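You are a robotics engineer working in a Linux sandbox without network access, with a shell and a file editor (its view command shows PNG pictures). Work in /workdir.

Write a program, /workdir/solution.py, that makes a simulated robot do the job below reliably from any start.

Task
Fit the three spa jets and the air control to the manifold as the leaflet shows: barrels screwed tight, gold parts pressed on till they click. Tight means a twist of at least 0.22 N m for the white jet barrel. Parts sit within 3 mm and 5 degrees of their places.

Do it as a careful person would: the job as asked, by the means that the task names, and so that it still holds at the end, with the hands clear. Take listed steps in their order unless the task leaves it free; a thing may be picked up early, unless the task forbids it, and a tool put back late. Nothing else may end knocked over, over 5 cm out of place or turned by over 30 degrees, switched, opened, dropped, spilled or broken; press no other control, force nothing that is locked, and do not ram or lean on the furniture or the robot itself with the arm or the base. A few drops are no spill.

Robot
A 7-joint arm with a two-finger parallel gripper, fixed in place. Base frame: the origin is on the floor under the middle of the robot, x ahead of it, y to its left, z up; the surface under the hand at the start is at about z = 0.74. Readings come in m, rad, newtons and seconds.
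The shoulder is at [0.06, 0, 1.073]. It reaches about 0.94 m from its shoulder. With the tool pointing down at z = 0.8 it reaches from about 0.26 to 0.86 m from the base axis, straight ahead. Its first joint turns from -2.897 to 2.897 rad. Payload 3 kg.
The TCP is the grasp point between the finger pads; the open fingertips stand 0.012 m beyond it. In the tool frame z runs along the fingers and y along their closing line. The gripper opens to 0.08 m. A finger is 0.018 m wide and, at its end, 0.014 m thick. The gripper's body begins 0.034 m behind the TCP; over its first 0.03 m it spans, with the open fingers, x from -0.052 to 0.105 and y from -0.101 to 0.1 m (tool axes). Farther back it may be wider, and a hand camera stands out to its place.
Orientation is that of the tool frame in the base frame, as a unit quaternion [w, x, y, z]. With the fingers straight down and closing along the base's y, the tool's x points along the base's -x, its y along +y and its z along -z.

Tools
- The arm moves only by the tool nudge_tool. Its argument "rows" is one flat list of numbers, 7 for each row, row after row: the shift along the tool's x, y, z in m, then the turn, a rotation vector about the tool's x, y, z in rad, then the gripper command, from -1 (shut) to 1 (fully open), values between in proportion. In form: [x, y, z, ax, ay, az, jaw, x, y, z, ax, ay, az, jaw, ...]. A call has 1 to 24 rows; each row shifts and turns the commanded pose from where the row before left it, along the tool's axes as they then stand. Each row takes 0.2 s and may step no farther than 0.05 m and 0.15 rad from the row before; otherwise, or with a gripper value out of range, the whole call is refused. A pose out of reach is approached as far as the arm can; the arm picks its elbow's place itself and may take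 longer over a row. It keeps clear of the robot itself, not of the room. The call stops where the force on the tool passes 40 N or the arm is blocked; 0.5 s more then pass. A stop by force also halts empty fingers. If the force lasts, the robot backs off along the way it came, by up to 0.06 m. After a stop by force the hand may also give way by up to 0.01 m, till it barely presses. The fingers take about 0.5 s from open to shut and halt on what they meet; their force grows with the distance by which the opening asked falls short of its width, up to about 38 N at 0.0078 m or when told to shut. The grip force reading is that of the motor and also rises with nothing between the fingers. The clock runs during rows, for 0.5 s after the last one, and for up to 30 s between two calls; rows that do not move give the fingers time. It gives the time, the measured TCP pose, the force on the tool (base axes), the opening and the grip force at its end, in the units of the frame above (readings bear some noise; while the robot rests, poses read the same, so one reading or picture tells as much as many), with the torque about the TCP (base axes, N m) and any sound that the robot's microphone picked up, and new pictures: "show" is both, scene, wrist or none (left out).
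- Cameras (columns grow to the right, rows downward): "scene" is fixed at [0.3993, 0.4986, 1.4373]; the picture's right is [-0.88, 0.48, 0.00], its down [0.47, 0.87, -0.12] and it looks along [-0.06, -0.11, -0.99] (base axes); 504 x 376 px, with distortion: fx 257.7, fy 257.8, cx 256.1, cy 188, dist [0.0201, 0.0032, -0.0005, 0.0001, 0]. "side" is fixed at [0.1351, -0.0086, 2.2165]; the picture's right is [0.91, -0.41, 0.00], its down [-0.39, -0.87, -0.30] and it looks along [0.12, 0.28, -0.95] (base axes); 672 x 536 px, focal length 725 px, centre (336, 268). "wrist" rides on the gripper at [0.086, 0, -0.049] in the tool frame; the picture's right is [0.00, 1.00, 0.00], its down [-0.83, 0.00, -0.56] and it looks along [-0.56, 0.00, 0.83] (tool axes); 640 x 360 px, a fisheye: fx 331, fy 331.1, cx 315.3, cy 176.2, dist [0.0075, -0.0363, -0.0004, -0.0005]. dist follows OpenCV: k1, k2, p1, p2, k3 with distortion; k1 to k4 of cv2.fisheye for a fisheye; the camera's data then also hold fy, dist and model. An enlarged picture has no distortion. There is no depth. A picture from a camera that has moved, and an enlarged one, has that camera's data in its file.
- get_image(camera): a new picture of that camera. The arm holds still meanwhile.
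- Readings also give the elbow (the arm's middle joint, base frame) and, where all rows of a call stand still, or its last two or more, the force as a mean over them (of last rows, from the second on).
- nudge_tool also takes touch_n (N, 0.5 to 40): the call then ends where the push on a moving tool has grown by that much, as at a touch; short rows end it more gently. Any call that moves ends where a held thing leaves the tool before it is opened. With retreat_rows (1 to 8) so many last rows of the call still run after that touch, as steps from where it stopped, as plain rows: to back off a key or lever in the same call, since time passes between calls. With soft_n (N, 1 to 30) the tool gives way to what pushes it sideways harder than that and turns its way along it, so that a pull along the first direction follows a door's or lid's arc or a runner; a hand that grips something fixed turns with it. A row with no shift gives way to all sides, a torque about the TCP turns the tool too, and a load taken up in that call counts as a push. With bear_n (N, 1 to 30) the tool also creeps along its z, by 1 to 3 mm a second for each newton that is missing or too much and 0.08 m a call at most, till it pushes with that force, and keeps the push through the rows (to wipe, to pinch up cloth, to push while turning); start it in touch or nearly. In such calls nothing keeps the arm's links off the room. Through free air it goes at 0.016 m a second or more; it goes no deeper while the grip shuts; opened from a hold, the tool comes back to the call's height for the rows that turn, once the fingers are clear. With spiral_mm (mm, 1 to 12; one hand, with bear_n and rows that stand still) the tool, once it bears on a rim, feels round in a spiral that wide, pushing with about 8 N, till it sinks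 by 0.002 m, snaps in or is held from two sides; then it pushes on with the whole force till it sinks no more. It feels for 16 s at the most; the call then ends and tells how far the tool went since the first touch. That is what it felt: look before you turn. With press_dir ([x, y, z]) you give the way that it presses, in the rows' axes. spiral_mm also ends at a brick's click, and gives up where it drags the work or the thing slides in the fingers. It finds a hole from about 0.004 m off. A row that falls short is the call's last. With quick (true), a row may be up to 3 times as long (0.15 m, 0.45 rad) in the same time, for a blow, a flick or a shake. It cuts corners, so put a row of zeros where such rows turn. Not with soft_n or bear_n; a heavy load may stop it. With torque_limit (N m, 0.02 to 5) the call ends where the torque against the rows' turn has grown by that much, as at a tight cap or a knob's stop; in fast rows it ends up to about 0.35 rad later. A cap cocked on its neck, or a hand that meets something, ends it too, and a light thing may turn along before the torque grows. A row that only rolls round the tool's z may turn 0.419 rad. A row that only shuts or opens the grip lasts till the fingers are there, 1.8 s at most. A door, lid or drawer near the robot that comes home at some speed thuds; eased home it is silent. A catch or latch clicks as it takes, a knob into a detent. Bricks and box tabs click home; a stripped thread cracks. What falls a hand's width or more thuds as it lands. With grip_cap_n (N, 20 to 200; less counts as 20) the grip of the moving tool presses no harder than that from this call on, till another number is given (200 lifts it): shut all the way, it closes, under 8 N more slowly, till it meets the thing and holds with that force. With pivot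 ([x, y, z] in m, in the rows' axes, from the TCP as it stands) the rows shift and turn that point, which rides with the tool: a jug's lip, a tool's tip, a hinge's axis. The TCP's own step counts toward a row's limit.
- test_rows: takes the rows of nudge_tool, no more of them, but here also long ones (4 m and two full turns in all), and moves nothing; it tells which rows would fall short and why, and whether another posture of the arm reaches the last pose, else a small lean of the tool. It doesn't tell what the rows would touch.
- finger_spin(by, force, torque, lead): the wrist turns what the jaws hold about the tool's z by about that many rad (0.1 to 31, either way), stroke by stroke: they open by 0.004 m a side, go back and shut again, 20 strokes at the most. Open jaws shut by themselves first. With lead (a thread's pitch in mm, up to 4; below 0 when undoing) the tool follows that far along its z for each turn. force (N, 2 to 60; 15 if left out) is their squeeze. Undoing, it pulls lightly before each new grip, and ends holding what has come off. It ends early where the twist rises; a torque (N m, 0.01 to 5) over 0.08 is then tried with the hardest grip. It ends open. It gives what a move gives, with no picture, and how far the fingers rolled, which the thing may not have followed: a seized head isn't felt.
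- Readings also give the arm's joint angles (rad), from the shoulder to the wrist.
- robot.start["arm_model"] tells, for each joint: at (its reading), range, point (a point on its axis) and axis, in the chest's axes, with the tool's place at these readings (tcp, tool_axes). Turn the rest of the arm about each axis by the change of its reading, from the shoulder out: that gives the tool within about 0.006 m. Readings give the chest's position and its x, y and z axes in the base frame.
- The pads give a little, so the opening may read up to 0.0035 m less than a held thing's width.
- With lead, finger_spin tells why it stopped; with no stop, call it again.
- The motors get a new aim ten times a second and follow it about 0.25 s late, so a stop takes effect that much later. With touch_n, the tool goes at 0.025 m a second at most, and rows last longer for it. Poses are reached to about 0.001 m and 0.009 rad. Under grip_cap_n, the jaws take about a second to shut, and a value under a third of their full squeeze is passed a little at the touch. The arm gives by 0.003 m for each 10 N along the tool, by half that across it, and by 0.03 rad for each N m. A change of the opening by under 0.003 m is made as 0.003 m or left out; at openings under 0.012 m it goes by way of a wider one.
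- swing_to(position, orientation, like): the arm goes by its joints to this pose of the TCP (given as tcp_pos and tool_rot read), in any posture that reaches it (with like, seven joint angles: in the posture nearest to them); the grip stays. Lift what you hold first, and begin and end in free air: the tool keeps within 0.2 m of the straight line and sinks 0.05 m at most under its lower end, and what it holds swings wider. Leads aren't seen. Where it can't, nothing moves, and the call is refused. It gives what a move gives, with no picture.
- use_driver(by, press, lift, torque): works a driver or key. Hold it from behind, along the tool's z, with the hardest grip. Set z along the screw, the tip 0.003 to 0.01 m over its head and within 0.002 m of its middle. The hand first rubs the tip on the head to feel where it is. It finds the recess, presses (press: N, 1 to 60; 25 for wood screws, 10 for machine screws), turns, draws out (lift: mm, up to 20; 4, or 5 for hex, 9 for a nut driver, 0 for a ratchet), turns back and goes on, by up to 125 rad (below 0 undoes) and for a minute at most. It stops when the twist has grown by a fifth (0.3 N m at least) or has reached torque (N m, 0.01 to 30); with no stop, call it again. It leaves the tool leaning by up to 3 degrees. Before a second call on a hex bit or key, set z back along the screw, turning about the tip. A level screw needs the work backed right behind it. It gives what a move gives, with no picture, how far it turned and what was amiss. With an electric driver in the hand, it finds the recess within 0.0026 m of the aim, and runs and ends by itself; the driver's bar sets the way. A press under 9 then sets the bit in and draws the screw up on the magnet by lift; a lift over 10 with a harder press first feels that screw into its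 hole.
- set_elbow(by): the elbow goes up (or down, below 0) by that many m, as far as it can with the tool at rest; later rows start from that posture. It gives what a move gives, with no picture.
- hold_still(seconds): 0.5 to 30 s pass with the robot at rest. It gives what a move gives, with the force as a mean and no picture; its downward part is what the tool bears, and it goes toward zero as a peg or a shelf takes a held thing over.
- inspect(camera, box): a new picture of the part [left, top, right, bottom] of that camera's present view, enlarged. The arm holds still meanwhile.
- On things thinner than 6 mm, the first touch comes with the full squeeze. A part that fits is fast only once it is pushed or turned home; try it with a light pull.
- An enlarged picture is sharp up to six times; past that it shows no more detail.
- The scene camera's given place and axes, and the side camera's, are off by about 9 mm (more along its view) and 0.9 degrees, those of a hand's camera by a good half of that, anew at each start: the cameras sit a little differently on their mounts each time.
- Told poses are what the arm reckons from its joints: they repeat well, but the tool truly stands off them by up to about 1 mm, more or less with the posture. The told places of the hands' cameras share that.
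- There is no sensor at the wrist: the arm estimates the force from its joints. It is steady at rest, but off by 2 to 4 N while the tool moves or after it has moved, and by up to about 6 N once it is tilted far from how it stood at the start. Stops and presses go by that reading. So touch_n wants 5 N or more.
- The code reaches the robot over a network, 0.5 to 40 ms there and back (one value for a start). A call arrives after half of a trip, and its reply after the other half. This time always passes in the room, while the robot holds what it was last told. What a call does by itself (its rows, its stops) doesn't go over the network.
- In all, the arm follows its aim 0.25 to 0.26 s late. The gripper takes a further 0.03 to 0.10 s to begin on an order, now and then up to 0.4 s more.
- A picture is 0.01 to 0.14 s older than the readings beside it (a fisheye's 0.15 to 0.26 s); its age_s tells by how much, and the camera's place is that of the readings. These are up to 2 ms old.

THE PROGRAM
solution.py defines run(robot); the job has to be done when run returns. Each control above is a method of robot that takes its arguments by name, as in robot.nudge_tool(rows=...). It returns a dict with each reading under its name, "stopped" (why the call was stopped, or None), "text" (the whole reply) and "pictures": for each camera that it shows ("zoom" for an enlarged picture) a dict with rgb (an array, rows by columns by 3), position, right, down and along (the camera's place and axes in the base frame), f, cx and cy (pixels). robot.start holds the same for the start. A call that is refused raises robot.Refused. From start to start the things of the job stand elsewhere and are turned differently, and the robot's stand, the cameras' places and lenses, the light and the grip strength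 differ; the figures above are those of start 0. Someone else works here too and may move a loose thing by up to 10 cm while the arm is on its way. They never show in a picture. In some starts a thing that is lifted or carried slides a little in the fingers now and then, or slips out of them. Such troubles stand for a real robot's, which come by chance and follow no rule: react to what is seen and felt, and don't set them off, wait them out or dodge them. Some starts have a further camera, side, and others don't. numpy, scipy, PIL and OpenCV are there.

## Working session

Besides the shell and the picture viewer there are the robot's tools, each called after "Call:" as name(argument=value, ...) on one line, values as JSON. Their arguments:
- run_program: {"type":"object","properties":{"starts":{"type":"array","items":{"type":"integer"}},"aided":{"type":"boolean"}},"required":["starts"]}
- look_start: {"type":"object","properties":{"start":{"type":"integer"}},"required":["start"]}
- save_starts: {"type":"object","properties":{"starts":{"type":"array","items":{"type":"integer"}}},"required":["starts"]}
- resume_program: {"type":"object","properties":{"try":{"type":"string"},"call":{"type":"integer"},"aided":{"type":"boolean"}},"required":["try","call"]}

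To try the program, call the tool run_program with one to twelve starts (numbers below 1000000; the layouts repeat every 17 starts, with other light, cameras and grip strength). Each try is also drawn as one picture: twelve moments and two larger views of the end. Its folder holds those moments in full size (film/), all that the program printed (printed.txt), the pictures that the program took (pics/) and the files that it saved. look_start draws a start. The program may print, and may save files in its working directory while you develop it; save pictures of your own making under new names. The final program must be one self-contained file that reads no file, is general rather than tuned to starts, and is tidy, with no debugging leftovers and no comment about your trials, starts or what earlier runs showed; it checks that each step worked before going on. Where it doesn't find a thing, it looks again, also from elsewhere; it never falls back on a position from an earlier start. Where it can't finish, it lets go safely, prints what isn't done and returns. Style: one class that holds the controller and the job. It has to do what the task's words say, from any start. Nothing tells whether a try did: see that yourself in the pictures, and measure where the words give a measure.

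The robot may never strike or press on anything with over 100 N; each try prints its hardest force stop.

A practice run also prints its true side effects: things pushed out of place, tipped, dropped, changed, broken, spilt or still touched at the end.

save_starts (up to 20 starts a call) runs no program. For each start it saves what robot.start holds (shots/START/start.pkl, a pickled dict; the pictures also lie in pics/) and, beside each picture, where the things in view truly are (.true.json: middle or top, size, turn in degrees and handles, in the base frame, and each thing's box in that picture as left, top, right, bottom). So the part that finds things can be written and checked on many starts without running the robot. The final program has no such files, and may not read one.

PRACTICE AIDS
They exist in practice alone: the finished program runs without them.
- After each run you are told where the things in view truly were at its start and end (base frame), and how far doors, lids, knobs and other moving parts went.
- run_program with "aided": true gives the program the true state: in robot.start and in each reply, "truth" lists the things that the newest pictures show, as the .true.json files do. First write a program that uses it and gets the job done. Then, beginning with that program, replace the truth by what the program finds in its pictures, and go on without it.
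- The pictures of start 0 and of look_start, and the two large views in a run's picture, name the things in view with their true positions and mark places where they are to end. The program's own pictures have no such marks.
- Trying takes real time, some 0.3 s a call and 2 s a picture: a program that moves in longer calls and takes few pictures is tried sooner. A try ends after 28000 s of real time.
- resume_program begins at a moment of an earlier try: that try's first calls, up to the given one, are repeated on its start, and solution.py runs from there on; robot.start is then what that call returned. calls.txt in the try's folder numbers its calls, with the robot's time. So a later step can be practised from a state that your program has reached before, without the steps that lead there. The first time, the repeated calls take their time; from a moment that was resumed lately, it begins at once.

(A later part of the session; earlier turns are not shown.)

```bash
cd /workdir; ls; ls runs | tail -20; grep "DROP\|FAILED\| OK \|SETBACK" runs/047_start*/log.txt | cut -c1-220 | head -120; wc -l dev/sol.py
```

```text
__pycache__
dev
pics
runs
shots
solution.py
start0
036_start2
036_start3
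036_start5
037_start0
038_start7
039_start10
040_start14
041_start14
042_start0
043_start7
044_start10
045_start14
046_start19
046_start21
046_start23
046_start29
047_start21
047_start25
047_start29
047_start30
runs/047_start21/log.txt:#32 t=68 DROP spout 2/16 along -260 ahead -44 foot over table 60
runs/047_start21/log.txt:#33 t=69 SETBACK the spout slipped out of the fingers
runs/047_start21/log.txt:#100 t=229 OK spout 1
runs/047_start21/log.txt:#109 t=245 DROP nozzle 5/12 along 68 ahead -57 foot over table 83
runs/047_start21/log.txt:#110 t=246 SETBACK the nozzle slipped out of the fingers
runs/047_start21/log.txt:#158 t=354 OK nozzle 2
runs/047_start21/log.txt:#167 t=370 DROP spool 5/10 along -162 ahead -11 foot over table 99
runs/047_start21/log.txt:#168 t=371 SETBACK the spool slipped out of the fingers
runs/047_start21/log.txt:#217 t=462 OK spool 0
runs/047_start21/log.txt:#226 t=480 DROP barrel 7/15 along 206 ahead 48 foot over table 81
runs/047_start21/log.txt:#227 t=481 SETBACK the barrel slipped out of the fingers
runs/047_start21/log.txt:#245 t=512 OK barrel 3
runs/047_start21/log.txt:#266 t=548 DROP gasket 9/18 along 162 ahead -52 foot over table 105
runs/047_start21/log.txt:#267 t=549 SETBACK the gasket slipped out of the fingers
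runs/047_start21/log.txt:#281 t=587 SETBACK the fingers missed the gasket
runs/047_start21/log.txt:#293 t=614 SETBACK the fingers missed the gasket
runs/047_start21/log.txt:#326 t=670 OK gasket 2
runs/047_start21/log.txt:#348 t=742 DROP spout 12/25 along -83 ahead 40 foot over table 83
runs/047_start21/log.txt:#349 t=743 SETBACK the spout slipped out of the fingers
runs/047_start21/log.txt:#367 t=772 OK spout 3
runs/047_start25/log.txt:#32 t=67 DROP spout 1/11 along -60 ahead 104 foot over table 40
runs/047_start25/log.txt:#33 t=68 SETBACK the spout slipped out of the fingers
runs/047_start25/log.txt:#51 t=96 OK spout 1
runs/047_start25/log.txt:#60 t=112 DROP nozzle 7/16 along 73 ahead 41 foot over table 85
runs/047_start25/log.txt:#61 t=113 SETBACK the nozzle slipped out of the fingers
runs/047_start25/log.txt:#111 t=214 OK nozzle 2
runs/047_start25/log.txt:#120 t=232 DROP spool 7/14 along -191 ahead 30 foot over table 82
runs/047_start25/log.txt:#121 t=233 SETBACK the spool slipped out of the fingers
runs/047_start25/log.txt:#171 t=322 OK spool 0
runs/047_start25/log.txt:#180 t=340 DROP barrel 7/15 along 195 ahead -61 foot over table 82
runs/047_start25/log.txt:#181 t=341 SETBACK the barrel slipped out of the fingers
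runs/047_start25/log.txt:#199 t=370 OK barrel 3
runs/047_start25/log.txt:#211 t=390 SETBACK the gasket clung to its peg
runs/047_start25/log.txt:#233 t=429 DROP gasket 10/20 along 174 ahead 36 foot over table 82
runs/047_start25/log.txt:#234 t=430 SETBACK the gasket slipped out of the fingers
runs/047_start25/log.txt:#253 t=456 OK gasket 2
runs/047_start25/log.txt:#265 t=481 DROP spout 10/20 along -3 ahead 60 foot over table 82
runs/047_start25/log.txt:#266 t=482 SETBACK the spout slipped out of the fingers
runs/047_start25/log.txt:#284 t=516 OK spout 3
runs/047_start29/log.txt:#31 t=68 DROP spout 8/14 along -69 ahead 26 foot over table 99
runs/047_start29/log.txt:#32 t=69 SETBACK the spout slipped out of the fingers
runs/047_start29/log.txt:#86 t=206 OK spout 1
runs/047_start29/log.txt:#95 t=222 DROP nozzle 3/18 along 167 ahead -59 foot over table 81
runs/047_start29/log.txt:#96 t=223 SETBACK the nozzle slipped out of the fingers
runs/047_start29/log.txt:#144 t=318 OK nozzle 2
runs/047_start29/log.txt:#153 t=336 DROP spool 6/13 along -195 ahead -15 foot over table 83
runs/047_start29/log.txt:#154 t=337 SETBACK the spool slipped out of the fingers
runs/047_start29/log.txt:#172 t=364 OK spool 0
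runs/047_start29/log.txt:#181 t=381 DROP barrel 6/12 along 142 ahead -54 foot over table 100
runs/047_start29/log.txt:#182 t=382 SETBACK the barrel slipped out of the fingers
runs/047_start29/log.txt:#202 t=424 OK barrel 3
runs/047_start29/log.txt:#224 t=461 DROP gasket 6/18 along 199 ahead 67 foot over table 66
runs/047_start29/log.txt:#225 t=462 SETBACK the gasket slipped out of the fingers
runs/047_start29/log.txt:#239 t=492 SETBACK the fingers missed the gasket
runs/047_start29/log.txt:#272 t=548 OK gasket 2
runs/047_start29/log.txt:#286 t=581 DROP spout 10/18 along 104 ahead -25 foot over table 102
runs/047_start29/log.txt:#287 t=582 SETBACK the spout slipped out of the fingers
runs/047_start29/log.txt:#340 t=697 OK spout 3
runs/047_start30/log.txt:#27 t=62 SETBACK the spout is no longer where it was
runs/047_start30/log.txt:#40 t=84 DROP spout 8/13 along -79 ahead -19 foot over table 103
runs/047_start30/log.txt:#41 t=85 SETBACK the spout slipped out of the fingers
runs/047_start30/log.txt:#97 t=208 OK spout 1
runs/047_start30/log.txt:#106 t=223 DROP nozzle 6/12 along 51 ahead 53 foot over table 84
runs/047_start30/log.txt:#107 t=224 SETBACK the nozzle slipped out of the fingers
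runs/047_start30/log.txt:#127 t=259 OK nozzle 2
runs/047_start30/log.txt:#136 t=274 DROP spool 4/11 along -137 ahead 71 foot over table 71
runs/047_start30/log.txt:#137 t=275 SETBACK the spool slipped out of the fingers
runs/047_start30/log.txt:#172 t=335 OK spool 0
runs/047_start30/log.txt:#181 t=350 DROP barrel 3/12 along 149 ahead 97 foot over table 53
runs/047_start30/log.txt:#182 t=352 SETBACK the barrel slipped out of the fingers
runs/047_start30/log.txt:#234 t=468 OK barrel 3
runs/047_start30/log.txt:#246 t=487 SETBACK the gasket clung to its peg
runs/047_start30/log.txt:#258 t=507 SETBACK the gasket clung to its peg
runs/047_start30/log.txt:#270 t=527 SETBACK the gasket clung to its peg
runs/047_start30/log.txt:#295 t=580 DROP gasket 4/20 along 274 ahead -95 foot over table 43
runs/047_start30/log.txt:#296 t=581 SETBACK the gasket slipped out of the fingers
runs/047_start30/log.txt:#315 t=607 OK gasket 2
runs/047_start30/log.txt:#327 t=632 DROP spout 8/21 along -67 ahead -76 foot over table 74
runs/047_start30/log.txt:#328 t=633 SETBACK the spout slipped out of the fingers
runs/047_start30/log.txt:#381 t=738 OK spout 3
1734 dev/sol.py
```

```bash
cd /workdir; sed -n 1,520p dev/sol.py
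```

```text
"""Fits three spa jets and the air control to the manifold, guided by the wrist camera.

A pose is the array [x, y, z, yaw, pitch] of the TCP. At pitch 0 the fingers point down and the
wrist camera looks toward the yaw; a positive pitch raises the camera's side of the hand.
"""
from contextlib import suppress
from functools import partial
from itertools import product
from types import SimpleNamespace as Record

import cv2
import numpy as np
from scipy.optimize import least_squares
from scipy.spatial.transform import Rotation

MM = 0.001
UP = np.array([0.0, 0.0, 1.0])

# Half sections in mm, as (radius, height over the foot, 1 where the edge shows as a crease).
SECTIONS = {
    "port": [(10.5, 0, 0), (15.05, 0, 1), (15.05, 18.6, 0), (14.1, 20.1, 1), (11.5, 20.1, 1),
             (10.5, 19.1, 1)],
    "gasket": [(15.5, 0, 0), (23, 0, 0), (23, 4, 1), (15.5, 4, 1)],
    "nozzle": [(4, 0, 1), (9.3, 0, 1), (10, 0.7, 0), (10, 11.7, 0), (13.5, 11.7, 0),
               (13.5, 14.7, 1), (7.5, 16.2, 0), (7.25, 28.8, 1), (4, 28.8, 1)],
    "barrel": [(15.5, 0, 1), (22.5, 0, 1), (22.5, 33.5, 0), (22.1, 35.4, 1), (19.1, 35.4, 0),
               (19.1, 44.6, 0), (18.1, 45.7, 1), (11.5, 45.7, 0), (10.5, 44.6, 1),
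               (10.5, 33.7, 0), (15.5, 33.7, 0)],
    "spout": [(5.45, 0, 1), (8.8, 0, 1), (10, 1.2, 0), (10, 7, 0), (13.1, 8.1, 0), (14, 14.6, 0),
              (12.6, 19, 0), (7.5, 25.1, 0), (7.5, 33.1, 1), (5.45, 33.1, 1)],
    "ring": [(20.5, 0, 1), (28.6, 0, 1), (28.6, 13, 0), (26.1, 21.6, 1), (13.2, 25.4, 1),
             (13.3, 22.2, 0), (19.5, 10, 0)],
    "spool": [(0, 0, 0), (9.3, 0, 1), (10, 0.8, 0), (10, 15.5, 0), (14, 15.5, 0), (14, 27.2, 1),
              (4, 27.2, 0), (4, 39, 0), (3, 40, 1), (0, 40, 0)],
    "cap": [(4.5, 0, 1), (18, 0, 1), (20.1, 2.5, 0), (20.1, 14.5, 0), (17.1, 22, 1), (0, 23, 0),
            (0, 13, 0), (4.5, 13, 0)],
}
# Per part: its colour, then in mm: the width gripped, the TCP's height over the foot in that
# grip, the height of the widest place, and the foot's height over the plate when it is home.
PARTS = {
    "gasket": ("black", 46, 3, 2, 0),
    "nozzle": ("blue", 15, 29.5, 13, 8.2),
    "barrel": ("pale", 45, 28, 22, 4),
    "spout": ("pale", 15, 37.5, 14.6, 42),
    "ring": ("gold", 57, 14.5, 7, 40),
    "spool": ("red", 28, 29.5, 21, 4.6),
    "cap": ("gold", 40, 15, 8, 32),
}
JETS, AIR = (1, 2, 3), 0
STEPS = [(kind, port) for kind in ("gasket", "nozzle", "barrel", "spout", "ring") for port in JETS]
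STEPS += [("spool", AIR), ("cap", AIR)]

TABLE_GUESS = 0.74
PLATE_HEIGHT, PLATE_HALF, PORT_PITCH = 0.062, (0.168, 0.046), 0.082
# The manifold's plate, pipe, tabs and legs: (way along, half length, half width, top, bottom).
MANIFOLD = [(0, *PLATE_HALF, PLATE_HEIGHT, 0.057), (0, 0.15, 0.018, 0.057, 0.008), (0, 0.198, 0.014, 0.008, 0),
            (-0.157, 0.008, 0.039, 0.057, 0), (0.157, 0.008, 0.039, 0.057, 0)]
STRIP_HEIGHT, PEG_HEIGHT, PEG_PITCH = 0.008, 0.018, 0.08
LEAFLET_HALF, LEAFLET_DEPTH, LEAFLET_HEIGHT, LEAFLET_LEAN = 0.213, 0.195, 0.29, 0.577
THREAD_PITCH, THREAD_TRAVEL, TIGHT = 2.0, 0.006, 0.32
# A gasket's width when squashed from outside, and the opening that squashes it.
GASKET_SQUASHED, SQUASH_GRIP = 0.022, 0.0125
# Its wall's width between flat pads, the opening that holds it lightly, and that grip's way off its middle.
WALL_WIDTH, WALL_GRIP, WALL_OFFSET = 0.0104, 0.006, 0.0178
# The share of a part's edges that must show: upright on the table, in any attitude, and in the fingers or on a port.
SURE, STUDIED, SEATED = 0.55, 0.5, 0.62
ATTEMPTS = 12
# How freely a part may shift (m) along and turn (rad) about three axes to meet a picture's edges.
UPRIGHT = (0.01, 0.01, 1e-5, 1e-5, 1e-5, 1e-5)
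STANDING = (0.01, 0.01, 0.001, 1e-5, 1e-5, 1e-5)
LOOSE = (0.01, 0.01, 0.005, 0.2, 0.2, 0.2)
IN_HAND = (0.002, 0.0005, 0.004, 0.01, 0.1, 1e-5)
ON_PORT = (0.0007, 0.0007, 0.01, 0.03, 0.03, 1e-5)
FITTING_LEAN, SETTING_PITCH = 0.42, (-0.5, 0.88)

# The hand in tool axes, as boxes (x0, x1, y0, y1, z0, z1) in mm; a finger's y is from its pad.
FINGER = [(-9, 9, 0, 14, -2, 12), (-10, 10, 0, 20, -12, -2), (-11, 11, 0, 26, -34, -12)]
BODY = [(-21, 21, -101, 101, -45, -34), (-30, 30, -101, 101, -100, -45),
        (-52, -30, -32, 32, -81, -45), (30, 73, -14, 14, -83, -58), (73, 108, -14, 14, -83, -50),
        (-48, 48, -48, 48, -230, -100)]
SHOULDER = np.array([0.06, 0.0, 1.073])
UPPER_ARM, FOREARM, FOREARM_KINK = 0.3266, 0.3928, 0.2116
# Limits for the wrist's way from the shoulder, the last joint's angle and the TCP's way from the base axis.
ARM_SPAN, ROLL_RANGE, NEAREST = (0.23, 0.712), (-3.4, 1.8), 0.29
VIEW_LIMIT = 0.3


class Setback(Exception):
    """An attempt went wrong in a way that a new attempt may mend."""


class Unfinished(Exception):
    """The job can't go on."""


class SpaJetFitter:
    """The controller and the job."""

    def __init__(self, robot):
        self.robot = robot
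        self.heard = ""
        self.take_reading(robot.start)
        self.aim = self.pose[:3], self.rot
        self.opening = 0.08
        self.held = None
        wrist = robot.start["pictures"]["wrist"]
        axes = np.array([wrist["right"], wrist["down"], wrist["along"]]).T
        self.lens = Record(axes=self.rot.T @ axes, f=wrist["f"], size=wrist["rgb"].shape[1::-1],
                           centre=np.array([wrist["cx"], wrist["cy"]]))
        self.mount = np.r_[(wrist["position"] - self.pose[:3]) @ axes, 0, 0, 0]
        self.finger, self.body = self.box_points(FINGER), self.box_points(BODY)
        self.ball = self.unit(np.array(list(product((-1.0, 0, 1), (-1, 0, 1), (-1, 0)))))
        self.shapes = {kind: self.make_shape(kind) for kind in SECTIONS}
        self.table = TABLE_GUESS
        self.heading = 0.0
        self.ports = self.leaflet = self.strip = self.table_edge = None
        self.table_hue = self.white_hue = None
        self.things, self.fitted = [], []
        self.astray = None  # where a part was last felt before it went its own way
        self.focus = None  # round where the next part is looked for
        self.looks = None  # the looks still to be taken in the search for a part
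        self.phantoms = []  # the places where a close look showed no part
        self.snags = []  # the places of parts that gave trouble in this step
        self.bumps = []  # the poses that the arm couldn't get to in this step
        self.upset = set()  # the kinds of which a part may not be upright

    # ---------------------------------------------------------------- geometry

    @staticmethod
    def unit(vector):
        return vector / (np.linalg.norm(vector, axis=-1, keepdims=True) + 1e-12)

    @staticmethod
    def level(angle):
        """The horizontal unit vector at this heading."""
        return np.array([np.cos(angle), np.sin(angle), 0.0])

    @staticmethod
    def orient(yaw, pitch):
        c, s, cp, sp = np.cos(yaw), np.sin(yaw), np.cos(pitch), np.sin(pitch)
        return np.array([[-c * cp, -s, -c * sp], [-s * cp, c, -s * sp], [sp, 0, -cp]])

    @staticmethod
    def wrap(angle, near):
        """The same angle, counted within half a turn of another."""
        return near + (angle - near + np.pi) % (2 * np.pi) - np.pi

    @staticmethod
    def azimuth(point):
        return np.arctan2(point[1], point[0] - SHOULDER[0])

    @staticmethod
    def box_points(boxes):
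        """Points spread over the faces of these boxes."""
        clouds = []
        for box in boxes:
            low, high = np.array(box[::2]), np.array(box[1::2])
            step = 10 if high[2] > -60 else 24
            ticks = [np.linspace(a, b, int(np.ceil((b - a) / step)) + 1) for a, b in zip(low, high)]
            cloud = np.array(list(product(*ticks)))
            clouds.append(cloud[((cloud == low) | (cloud == high)).any(1)])
        return np.vstack(clouds) * MM

    def frame(self, axis):
        """Three rows of a frame whose last row is this axis."""
        side = self.unit(np.cross(np.eye(3)[np.abs(axis).argmin()], axis))
        return np.array([side, np.cross(axis, side), axis])

    @staticmethod
    def raster(layers):
        """A map, in cells of 0.1 mm, of the inside of sections given as (kind, lift in m)."""
        solid = np.zeros((850, 400), np.uint8)
        for kind, lift in layers:
            section = np.array(SECTIONS[kind])[:, :2] + [0, 5 + lift / MM]
            cv2.fillPoly(solid, [np.round(section * 10).astype(np.int32)], 1)
        solid[[0, -1]] = 0
        return cv2.erode(solid, np.ones((5, 5), np.uint8))

    @staticmethod
    def within(solid, points):
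        """Which points, given from the foot of an upright section, lie inside its map."""
        row, column = points[..., 2] * 1e4 + 50.5, np.hypot(points[..., 0], points[..., 1]) * 1e4 + 0.5
        return solid[np.clip(row.astype(int), 0, len(solid) - 1), np.minimum(column.astype(int), 399)] > 0

    def make_shape(self, kind):
        section = np.array(SECTIONS[kind], float)
        shape = Record(kind=kind, section=section[:, :2] * MM, crease=section[:, 2] > 0,
                       solid=self.raster([(kind, 0)]))
        shape.radius, shape.height = shape.section.max(0)
        shape.tipping = np.arctan2(shape.section[shape.section[:, 1] == 0, 0].max(), 0.48 * shape.height)
        if kind in PARTS:
            shape.colour = PARTS[kind][0]
            shape.width, shape.grip, shape.waist, shape.seat = np.array(PARTS[kind][1:]) * MM
        return shape

    @staticmethod
    def underside(shape, axis):
        """How far a part with this axis reaches below the middle of its foot."""
        radius, height = shape.section.T
        return np.max(radius * np.hypot(*axis[:2]) - height * axis[2])

    def skin(self, shape, foot, axis):
        """Points on a part, in circles through the corners of its section."""
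        turn = np.linspace(0, 2 * np.pi, 24, endpoint=False)
        circles = [np.c_[r * np.cos(turn), r * np.sin(turn), np.full(24, z)] for r, z in shape.section]
        return foot + np.vstack(circles) @ self.frame(axis)

    def rest_tilts(self, shape):
        """The tilts at which a part can lie still on a level surface."""
        both = np.vstack([shape.section, shape.section * [-1, 1]]).astype(np.float32)
        hull = cv2.convexHull(both)[:, 0]
        sides = np.roll(hull, -1, 0) - hull
        middle = np.array([0, 0.48 * shape.height])
        share = ((middle - hull) * sides).sum(1) / (sides ** 2).sum(1)
        tilts = np.abs(np.arctan2(sides[:, 1], sides[:, 0]))
        long = np.linalg.norm(sides, axis=1) > 3.5 * MM
        return np.unique(np.round(tilts[long & (np.abs(share - 0.5) < 1.0)], 3))

    def manifold_point(self, along, ahead=0.0, height=0.0):
        """A point by its way toward the jets' end, toward the labels' side and over the table."""
        middle = np.r_[self.ports.mean(0)[:2], self.table + height]
        return middle + along * self.level(self.heading) + ahead * self.level(self.heading + np.pi / 2)

    # ---------------------------------------------------------------- clearance

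    def stack_blocks(self):
        """The ports and what is fitted to them, as blocks.

        A block is a rounded upright box: (x, y, heading, half length, half width, rounding, top, bottom).
        """
        plate = self.ports[0, 2]
        return [(*self.ports[port, :2], 0, 0, 0, shape.radius, plate + seat + shape.height, plate)
                for port in range(4) for shape, seat in self.stack(port)]

    def manifold_blocks(self):
        return [(*self.manifold_point(along)[:2], self.heading, length, width, 0, self.table + top, self.table + bottom)
                for along, length, width, top, bottom in MANIFOLD]

    def strip_blocks(self):
        """The gaskets' strip and its pegs."""
        if self.strip is None:
            return []
        middle, heading = self.strip
        pegs = [(*peg[:2], 0, 0, 0, radius, peg[2] + top, 0)
                for peg in self.pegs() for radius, top in ((0.018, 0), (0.0145, 0.005))]
        return [(*middle[:2], heading, 0.112, 0.032, 0, self.table + STRIP_HEIGHT, 0)] + pegs

    def leaflet_blocks(self):
        """The leaning leaflet and its stand, as a flight of steps."""
        if self.leaflet is None:
            return []
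        foot, heading = self.leaflet
        heights = np.linspace(0, LEAFLET_HEIGHT, 16)
        blocks = []
        for low, high in zip(heights, heights[1:]):
            front = low * LEAFLET_LEAN
            middle = foot + (front + LEAFLET_DEPTH) / 2 * self.level(heading - np.pi / 2)
            blocks.append((*middle[:2], heading, LEAFLET_HALF, (LEAFLET_DEPTH - front) / 2, 0.006,
                           self.table + high, self.table))
        return blocks

    def obstacles(self, without=()):
        """All that the hand must keep off; until the table is mapped, all below the leaflet's top."""
        if self.table_edge is None:
            return np.array([(0, 0, 0, 2, 2, 0, self.table + LEAFLET_HEIGHT, 0)])
        blocks = self.stack_blocks() + self.manifold_blocks() + self.strip_blocks() + self.leaflet_blocks()
        blocks += [self.block(thing) for thing in self.things if all(thing is not other for other in without)]
        return np.array(blocks)

    def block(self, thing):
        """The block that holds a loose part."""
        shape = thing.shape
        spread = shape.radius if thing.sure and thing.axis[2] > 0.99 else (
            np.hypot(shape.radius, shape.height / 2) + (0 if thing.sure else 0.004))
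        return *self.middle(thing)[:2], 0, 0, 0, spread, thing.foot[2] + self.underside(shape, -thing.axis), 0

    @staticmethod
    def middle(thing):
        return thing.foot + thing.axis * thing.shape.height / 2

    @staticmethod
    def gaps(points, blocks):
        """The horizontal distance from each point to each block, below 0 inside it."""
        dx, dy = points[:, :1] - blocks[:, 0], points[:, 1:2] - blocks[:, 1]
        c, s = np.cos(blocks[:, 2]), np.sin(blocks[:, 2])
        beyond = np.abs([dx * c + dy * s, dy * c - dx * s]) - blocks.T[3:5, None]
        return np.hypot(*np.maximum(beyond, 0)) + np.minimum(beyond.max(0), 0) - blocks[:, 5]

    def beneath(self, point, blocks):
        """Which blocks stand under a point or round it."""
        return (self.gaps(point[None], blocks)[0] <= 0) & (blocks[:, 7] < point[2])

    def in_manifold(self, points):
        """Which points lie inside the manifold or a part that is fitted to it."""
        blocks, heights = np.array(self.manifold_blocks()), points[:, 2:]
        inside = ((self.gaps(points, blocks) <= 0) & (heights < blocks[:, 6] - MM) & (heights > blocks[:, 7])).any(1)
        for port, place in enumerate(self.ports):
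            inside |= self.within(self.raster([(shape.kind, seat) for shape, seat in self.stack(port)]), points - place)
        return inside

    def wrist(self, pose):
        """Where the arm's wrist joint stands for this pose."""
        along = self.orient(*pose[3:])[:, 2]
        inward = -self.level(self.azimuth(pose))
        return pose[:3] - 0.207 * along + 0.088 * self.unit(inward - along * (inward @ along))

    def posture(self, pose):
        """With the elbow up: the arm's span, the last joint's angle, and whether the tilt would wind the arm up."""
        wrist, along = self.wrist(pose), self.orient(*pose[3:])[:, 2]
        span, azimuth = np.linalg.norm(wrist - SHOULDER), self.azimuth(wrist)
        corner = np.arccos(np.clip((FOREARM ** 2 + span ** 2 - UPPER_ARM ** 2) / (2 * FOREARM * span), -1, 1))
        slope = np.arcsin((wrist - SHOULDER)[2] / span) - corner - FOREARM_KINK
        bend = slope - np.arctan2(along[2], along @ self.level(azimuth))
        twist = np.arctan2(along @ self.level(azimuth - np.pi / 2), np.sin(max(bend, 0.2)))
        return span, azimuth - pose[3] + twist * np.cos(bend), abs(pose[4]) > 0.13 and (bend < 0.2 or abs(twist) > 1.05)

    def reachable(self, pose):
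        span, roll, _ = self.posture(pose)
        return (ARM_SPAN[0] < span < ARM_SPAN[1] and ROLL_RANGE[0] < roll < ROLL_RANGE[1] and np.hypot(*pose[:2]) > NEAREST
                and not any((np.abs(pose - bump) < [0.05, 0.05, 0.03, 0.4, 0.2]).all() for bump in self.bumps))

    def handy(self, pose):
        return self.reachable(pose) and not self.posture(pose)[2]

    def within_reach(self, pose):
        """The pose, tilted less, drawn in or pushed out as far as the arm needs."""
        for _ in range(8):
            span, _, twisted = self.posture(pose)
            outward = max(NEAREST - np.hypot(*pose[:2]), ARM_SPAN[0] - span, -0.005) + 0.005
            outward -= 1.2 * max(span - ARM_SPAN[1], 0)
            if abs(outward) < MM and not twisted:
                break
            pose = pose + np.r_[outward * self.level(self.azimuth(pose)), 0, -0.25 * pose[4] * twisted]
        return pose

    def hand(self, pose, opening):
        """Points on the hand, the wrist and the forearm, which bulges to its left, at this pose."""
        finger, rot, wrist = self.finger + [0, opening / 2, 0], self.orient(*pose[3:]), self.wrist(pose)
        left = self.level(self.azimuth(wrist) + np.pi / 2)
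        bulge = wrist + 0.07 * self.unit(left - rot[:, 2] * (left @ rot[:, 2]))
        arm = [radius * self.ball + end + share * (SHOULDER - wrist)
               for end, radius in ((wrist, 0.068), (bulge, 0.06)) for share in (0, 0.1, 0.2, 0.3)]
        return np.vstack([np.vstack([finger, finger * [1, -1, 1], self.body]) @ rot.T + pose[:3], *arm])

    def clearance(self, pose, opening, blocks):
        """The hand's least distance from the blocks; room overhead counts threefold."""
        points = self.hand(pose, opening)
        if min(points[:, 2].min(), points[2 * len(self.finger):, 2].min() - 0.004) < self.table + 0.5 * MM:
            return -1.0
        blocks = blocks[self.gaps(points[::7], blocks).min(0) < 0.12]
        points = points[points[:, 2] < blocks[:, 6].max(initial=0) + 0.02]
        over = np.maximum(3 * (points[:, 2:] - blocks[:, 6]), blocks[:, 7] - points[:, 2:])
        return np.maximum(self.gaps(points, blocks), over).min(initial=0.06)

    def safe_height(self, pose, blocks, margin):
        """The least TCP height at this place that keeps the hand and its load clear."""
        points = self.hand(pose, self.opening)
        if self.held is not None:
            rot, held = self.orient(*pose[3:]), self.held
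            points = np.vstack([points, self.skin(held.shape, pose[:3] + rot @ held.foot, rot @ held.axis)])
        blocks = blocks[self.gaps(points[::7], blocks).min(0) < 0.12]
        tops = np.where(self.gaps(points, blocks) < margin, blocks[:, 6], 0).max(1, initial=self.table)
        return pose[2] + (tops - points[:, 2]).max() + margin

    # ---------------------------------------------------------------- motion

    def take_reading(self, reply):
        w, x, y, z = reply["tool_rot"]
        self.rot = Rotation.from_quat([x, y, z, w]).as_matrix()
        position = np.array(reply["tcp_pos"])
        yaw = self.wrap(np.arctan2(-self.rot[0, 1], self.rot[1, 1]),
                        self.azimuth(position) - reply["joint angles"][6])
        self.pose = np.r_[position, yaw, np.arctan2(self.rot[2, 0], -self.rot[2, 2])]
        self.width = reply["grip_width"]
        self.wound_up = abs(reply["joint angles"][2]) > 1.9 or "out of reach" in reply["text"]
        self.heard += " ".join(line for line in reply["text"].splitlines() if line.startswith("heard"))
        return reply

    def rows(self, legs, speed):
        """The rows that lead from the commanded pose along each leg, a pose or a chain of poses."""
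        (position, rot), jaw = self.aim, self.jaw()
        last = np.r_[position, self.pose[3:]]
        skew = Rotation.from_matrix(rot.T @ self.orient(*last[3:])).as_rotvec()
        count = int(np.linalg.norm(skew) / 0.13 + 0.88)
        rows = [[0, 0, 0, *skew / count, jaw] for _ in range(count)]
        rot = self.orient(*last[3:]) if count else rot
        for leg in legs:
            chain = np.vstack([last, leg])
            steps = np.diff(chain, axis=0)
            ticks = np.r_[0, np.cumsum(np.maximum(np.linalg.norm(steps[:, :3], axis=1) / (0.2 * speed),
                                                  np.linalg.norm(steps[:, 3:], axis=1) / 0.13) + 1e-9)]
            for tick in np.linspace(0, ticks[-1], int(ticks[-1]) + 2)[1:]:
                last = np.array([np.interp(tick, ticks, column) for column in chain.T])
                turned = self.orient(*last[3:])
                rows.append([*(last[:3] - position) @ rot, *Rotation.from_matrix(rot.T @ turned).as_rotvec(), jaw])
                position, rot = last[:3], turned
        return rows

    def send(self, rows, **options):
        """Runs rows; tells why they were stopped, if they were."""
        for first in range(0, len(rows), 24):
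            reply = self.take_reading(
                self.robot.nudge_tool(rows=np.ravel(rows[first:first + 24]).tolist(), **options))
            if reply["stopped"] or "short" in reply["text"]:
                self.aim = self.pose[:3], self.rot
                stopped = reply["stopped"] or "a row fell short"
                if "left the tool" in stopped:
                    self.take_reading(self.robot.hold_still(seconds=0.5))
                self.check_grip()
                return stopped
            self.check_grip()
        return None

    def gripping(self):
        """Whether something keeps the fingers from closing as far as they were told."""
        return self.width > self.opening + 0.0013

    def check_grip(self):
        if self.held is not None and not self.gripping():
            kind, self.held, self.astray = self.held.shape.kind, None, self.pose[:3].copy()
            raise Setback(f"the {kind} slipped out of the fingers")

    def jaw(self):
        return self.opening / 0.04 - 1

    def still(self, count=1):
        return [[0, 0, 0, 0, 0, 0, self.jaw()]] * count

    def move(self, *legs, speed=0.24, **options):
        """Follows the legs; tells whether the hand arrived."""
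        stopped = self.send(self.rows(legs, speed) + self.still(0 if options else 2), **options)
        goal = np.atleast_2d(legs[-1])[-1]
        rot = self.orient(*goal[3:])
        miss, twist = self.pose[:3] - goal[:3], Rotation.from_matrix(self.rot @ rot.T).as_rotvec()
        arrived = not stopped and np.linalg.norm(miss) < 4 * MM and np.linalg.norm(twist) < 0.04
        self.aim = self.pose[:3], self.rot
        if arrived:
            self.aim = goal[:3] + 0.3 * miss, Rotation.from_rotvec(0.3 * twist).as_matrix() @ rot
        return arrived

    def set_opening(self, opening):
        self.opening = float(np.clip(opening, 0, 0.08))
        for _ in range(3):
            if not self.send(self.still()):
                break

    @staticmethod
    def raised(pose, by):
        return pose + [0, 0, by, 0, 0]

    def over(self, floor, pose):
        """The pose, raised if the fingertips would come within a millimetre of this height."""
        tips = pose[2] - 0.012 * np.cos(pose[4]) - 0.009 * abs(np.sin(pose[4]))
        return self.raised(pose, max(floor + MM - tips, 0))

    def route(self, goal, lift=0.0):
        """The lowest short way to the goal, raised by the lift, as legs: straight up, across, straight down."""
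        blocks = self.obstacles()
        start, best = self.pose, None
        for detour in (0.0, 0.08, 0.16):
            length = np.linalg.norm((goal - start)[:2])
            count = int(max(length / 0.02, np.linalg.norm((goal - start)[3:]) / 0.12)) + 2
            share = np.linspace(0, 1, count)[:, None]
            way = start + share * (goal - start)
            way[:, :3] += detour * np.minimum(4 * np.minimum(share, 1 - share), 1) * self.level(
                self.heading + np.pi / 2)
            way[:, 2] = min(start[2], goal[2])
            for _ in range(2):
                way[1:-1] = np.array([self.within_reach(pose) for pose in way])[1:-1]
                need = np.array([max(self.safe_height(pose, blocks, 0.02), pose[2]) for pose in way])
                need[[0, -1]] = np.maximum(need[[0, -1]], [start[2], goal[2]])
                steps = np.diff(way, axis=0)
                run = np.r_[0, np.cumsum(np.maximum(np.hypot(*steps.T[:2]), 0.15 * np.hypot(*steps.T[3:])))]
                way[:, 2] = (need - 1.2 * np.abs(run - run[:, None])).max(1)
                if all(map(self.handy, way[1:-1])):
                    break
            excess = way[:, 2].max() - max(start[2], goal[2])
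            cost = run[-1] + 4 * excess
            if best is None or cost < best[0]:
                best = cost, way
            if excess < 0.05:
                break
        way = self.raised(best[1], lift)
        return way[0], way, goal

    def unwind(self):
        """Lifts the hand over everything and swings the arm back into its plain posture, elbow up."""
        height = self.table + LEAFLET_HEIGHT + 0.07
        self.move(self.raised(self.pose, max(height - self.pose[2], 0)))
        azimuth = self.azimuth(self.pose)
        roll = np.clip(azimuth - self.pose[3], -2.5, 1.0)
        position = np.r_[(SHOULDER + 0.48 * self.level(azimuth))[:2], height]
        orientation = np.roll(Rotation.from_matrix(self.orient(azimuth - roll, 0)).as_quat(), 1)
        self.take_reading(self.robot.swing_to(position=position.tolist(), orientation=orientation.tolist(),
                                              like=[float(azimuth), -0.2, 0, 2.25, 0, 1.1, float(roll)]))
        self.aim = self.pose[:3], self.rot
        self.check_grip()

    def travel(self, goal):
        """Goes to a pose; if it is stopped on its way, it tries a higher one."""
        for lift in (0, 0.03, 0.06):
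            if self.wound_up:
                self.unwind()
            if self.move(*self.route(goal, lift), speed=0.24 if self.held is None else 0.11):
                return
        self.bumps.append(goal)
        self.move(self.raised(self.pose, 0.05), touch_n=15)
        raise Setback("the hand didn't get to its place")

    # ---------------------------------------------------------------- pictures

    def camera(self, picture, mount=None):
        """The place and axes of the camera that took the picture."""
        if picture.tcp is None:
            return picture.eye, picture.axes
        mount = self.mount if mount is None else mount
        return (picture.tcp + picture.axes @ mount[:3],
                picture.axes @ Rotation.from_rotvec(mount[3:]).as_matrix())

    def project(self, picture, points, mount=None):
```

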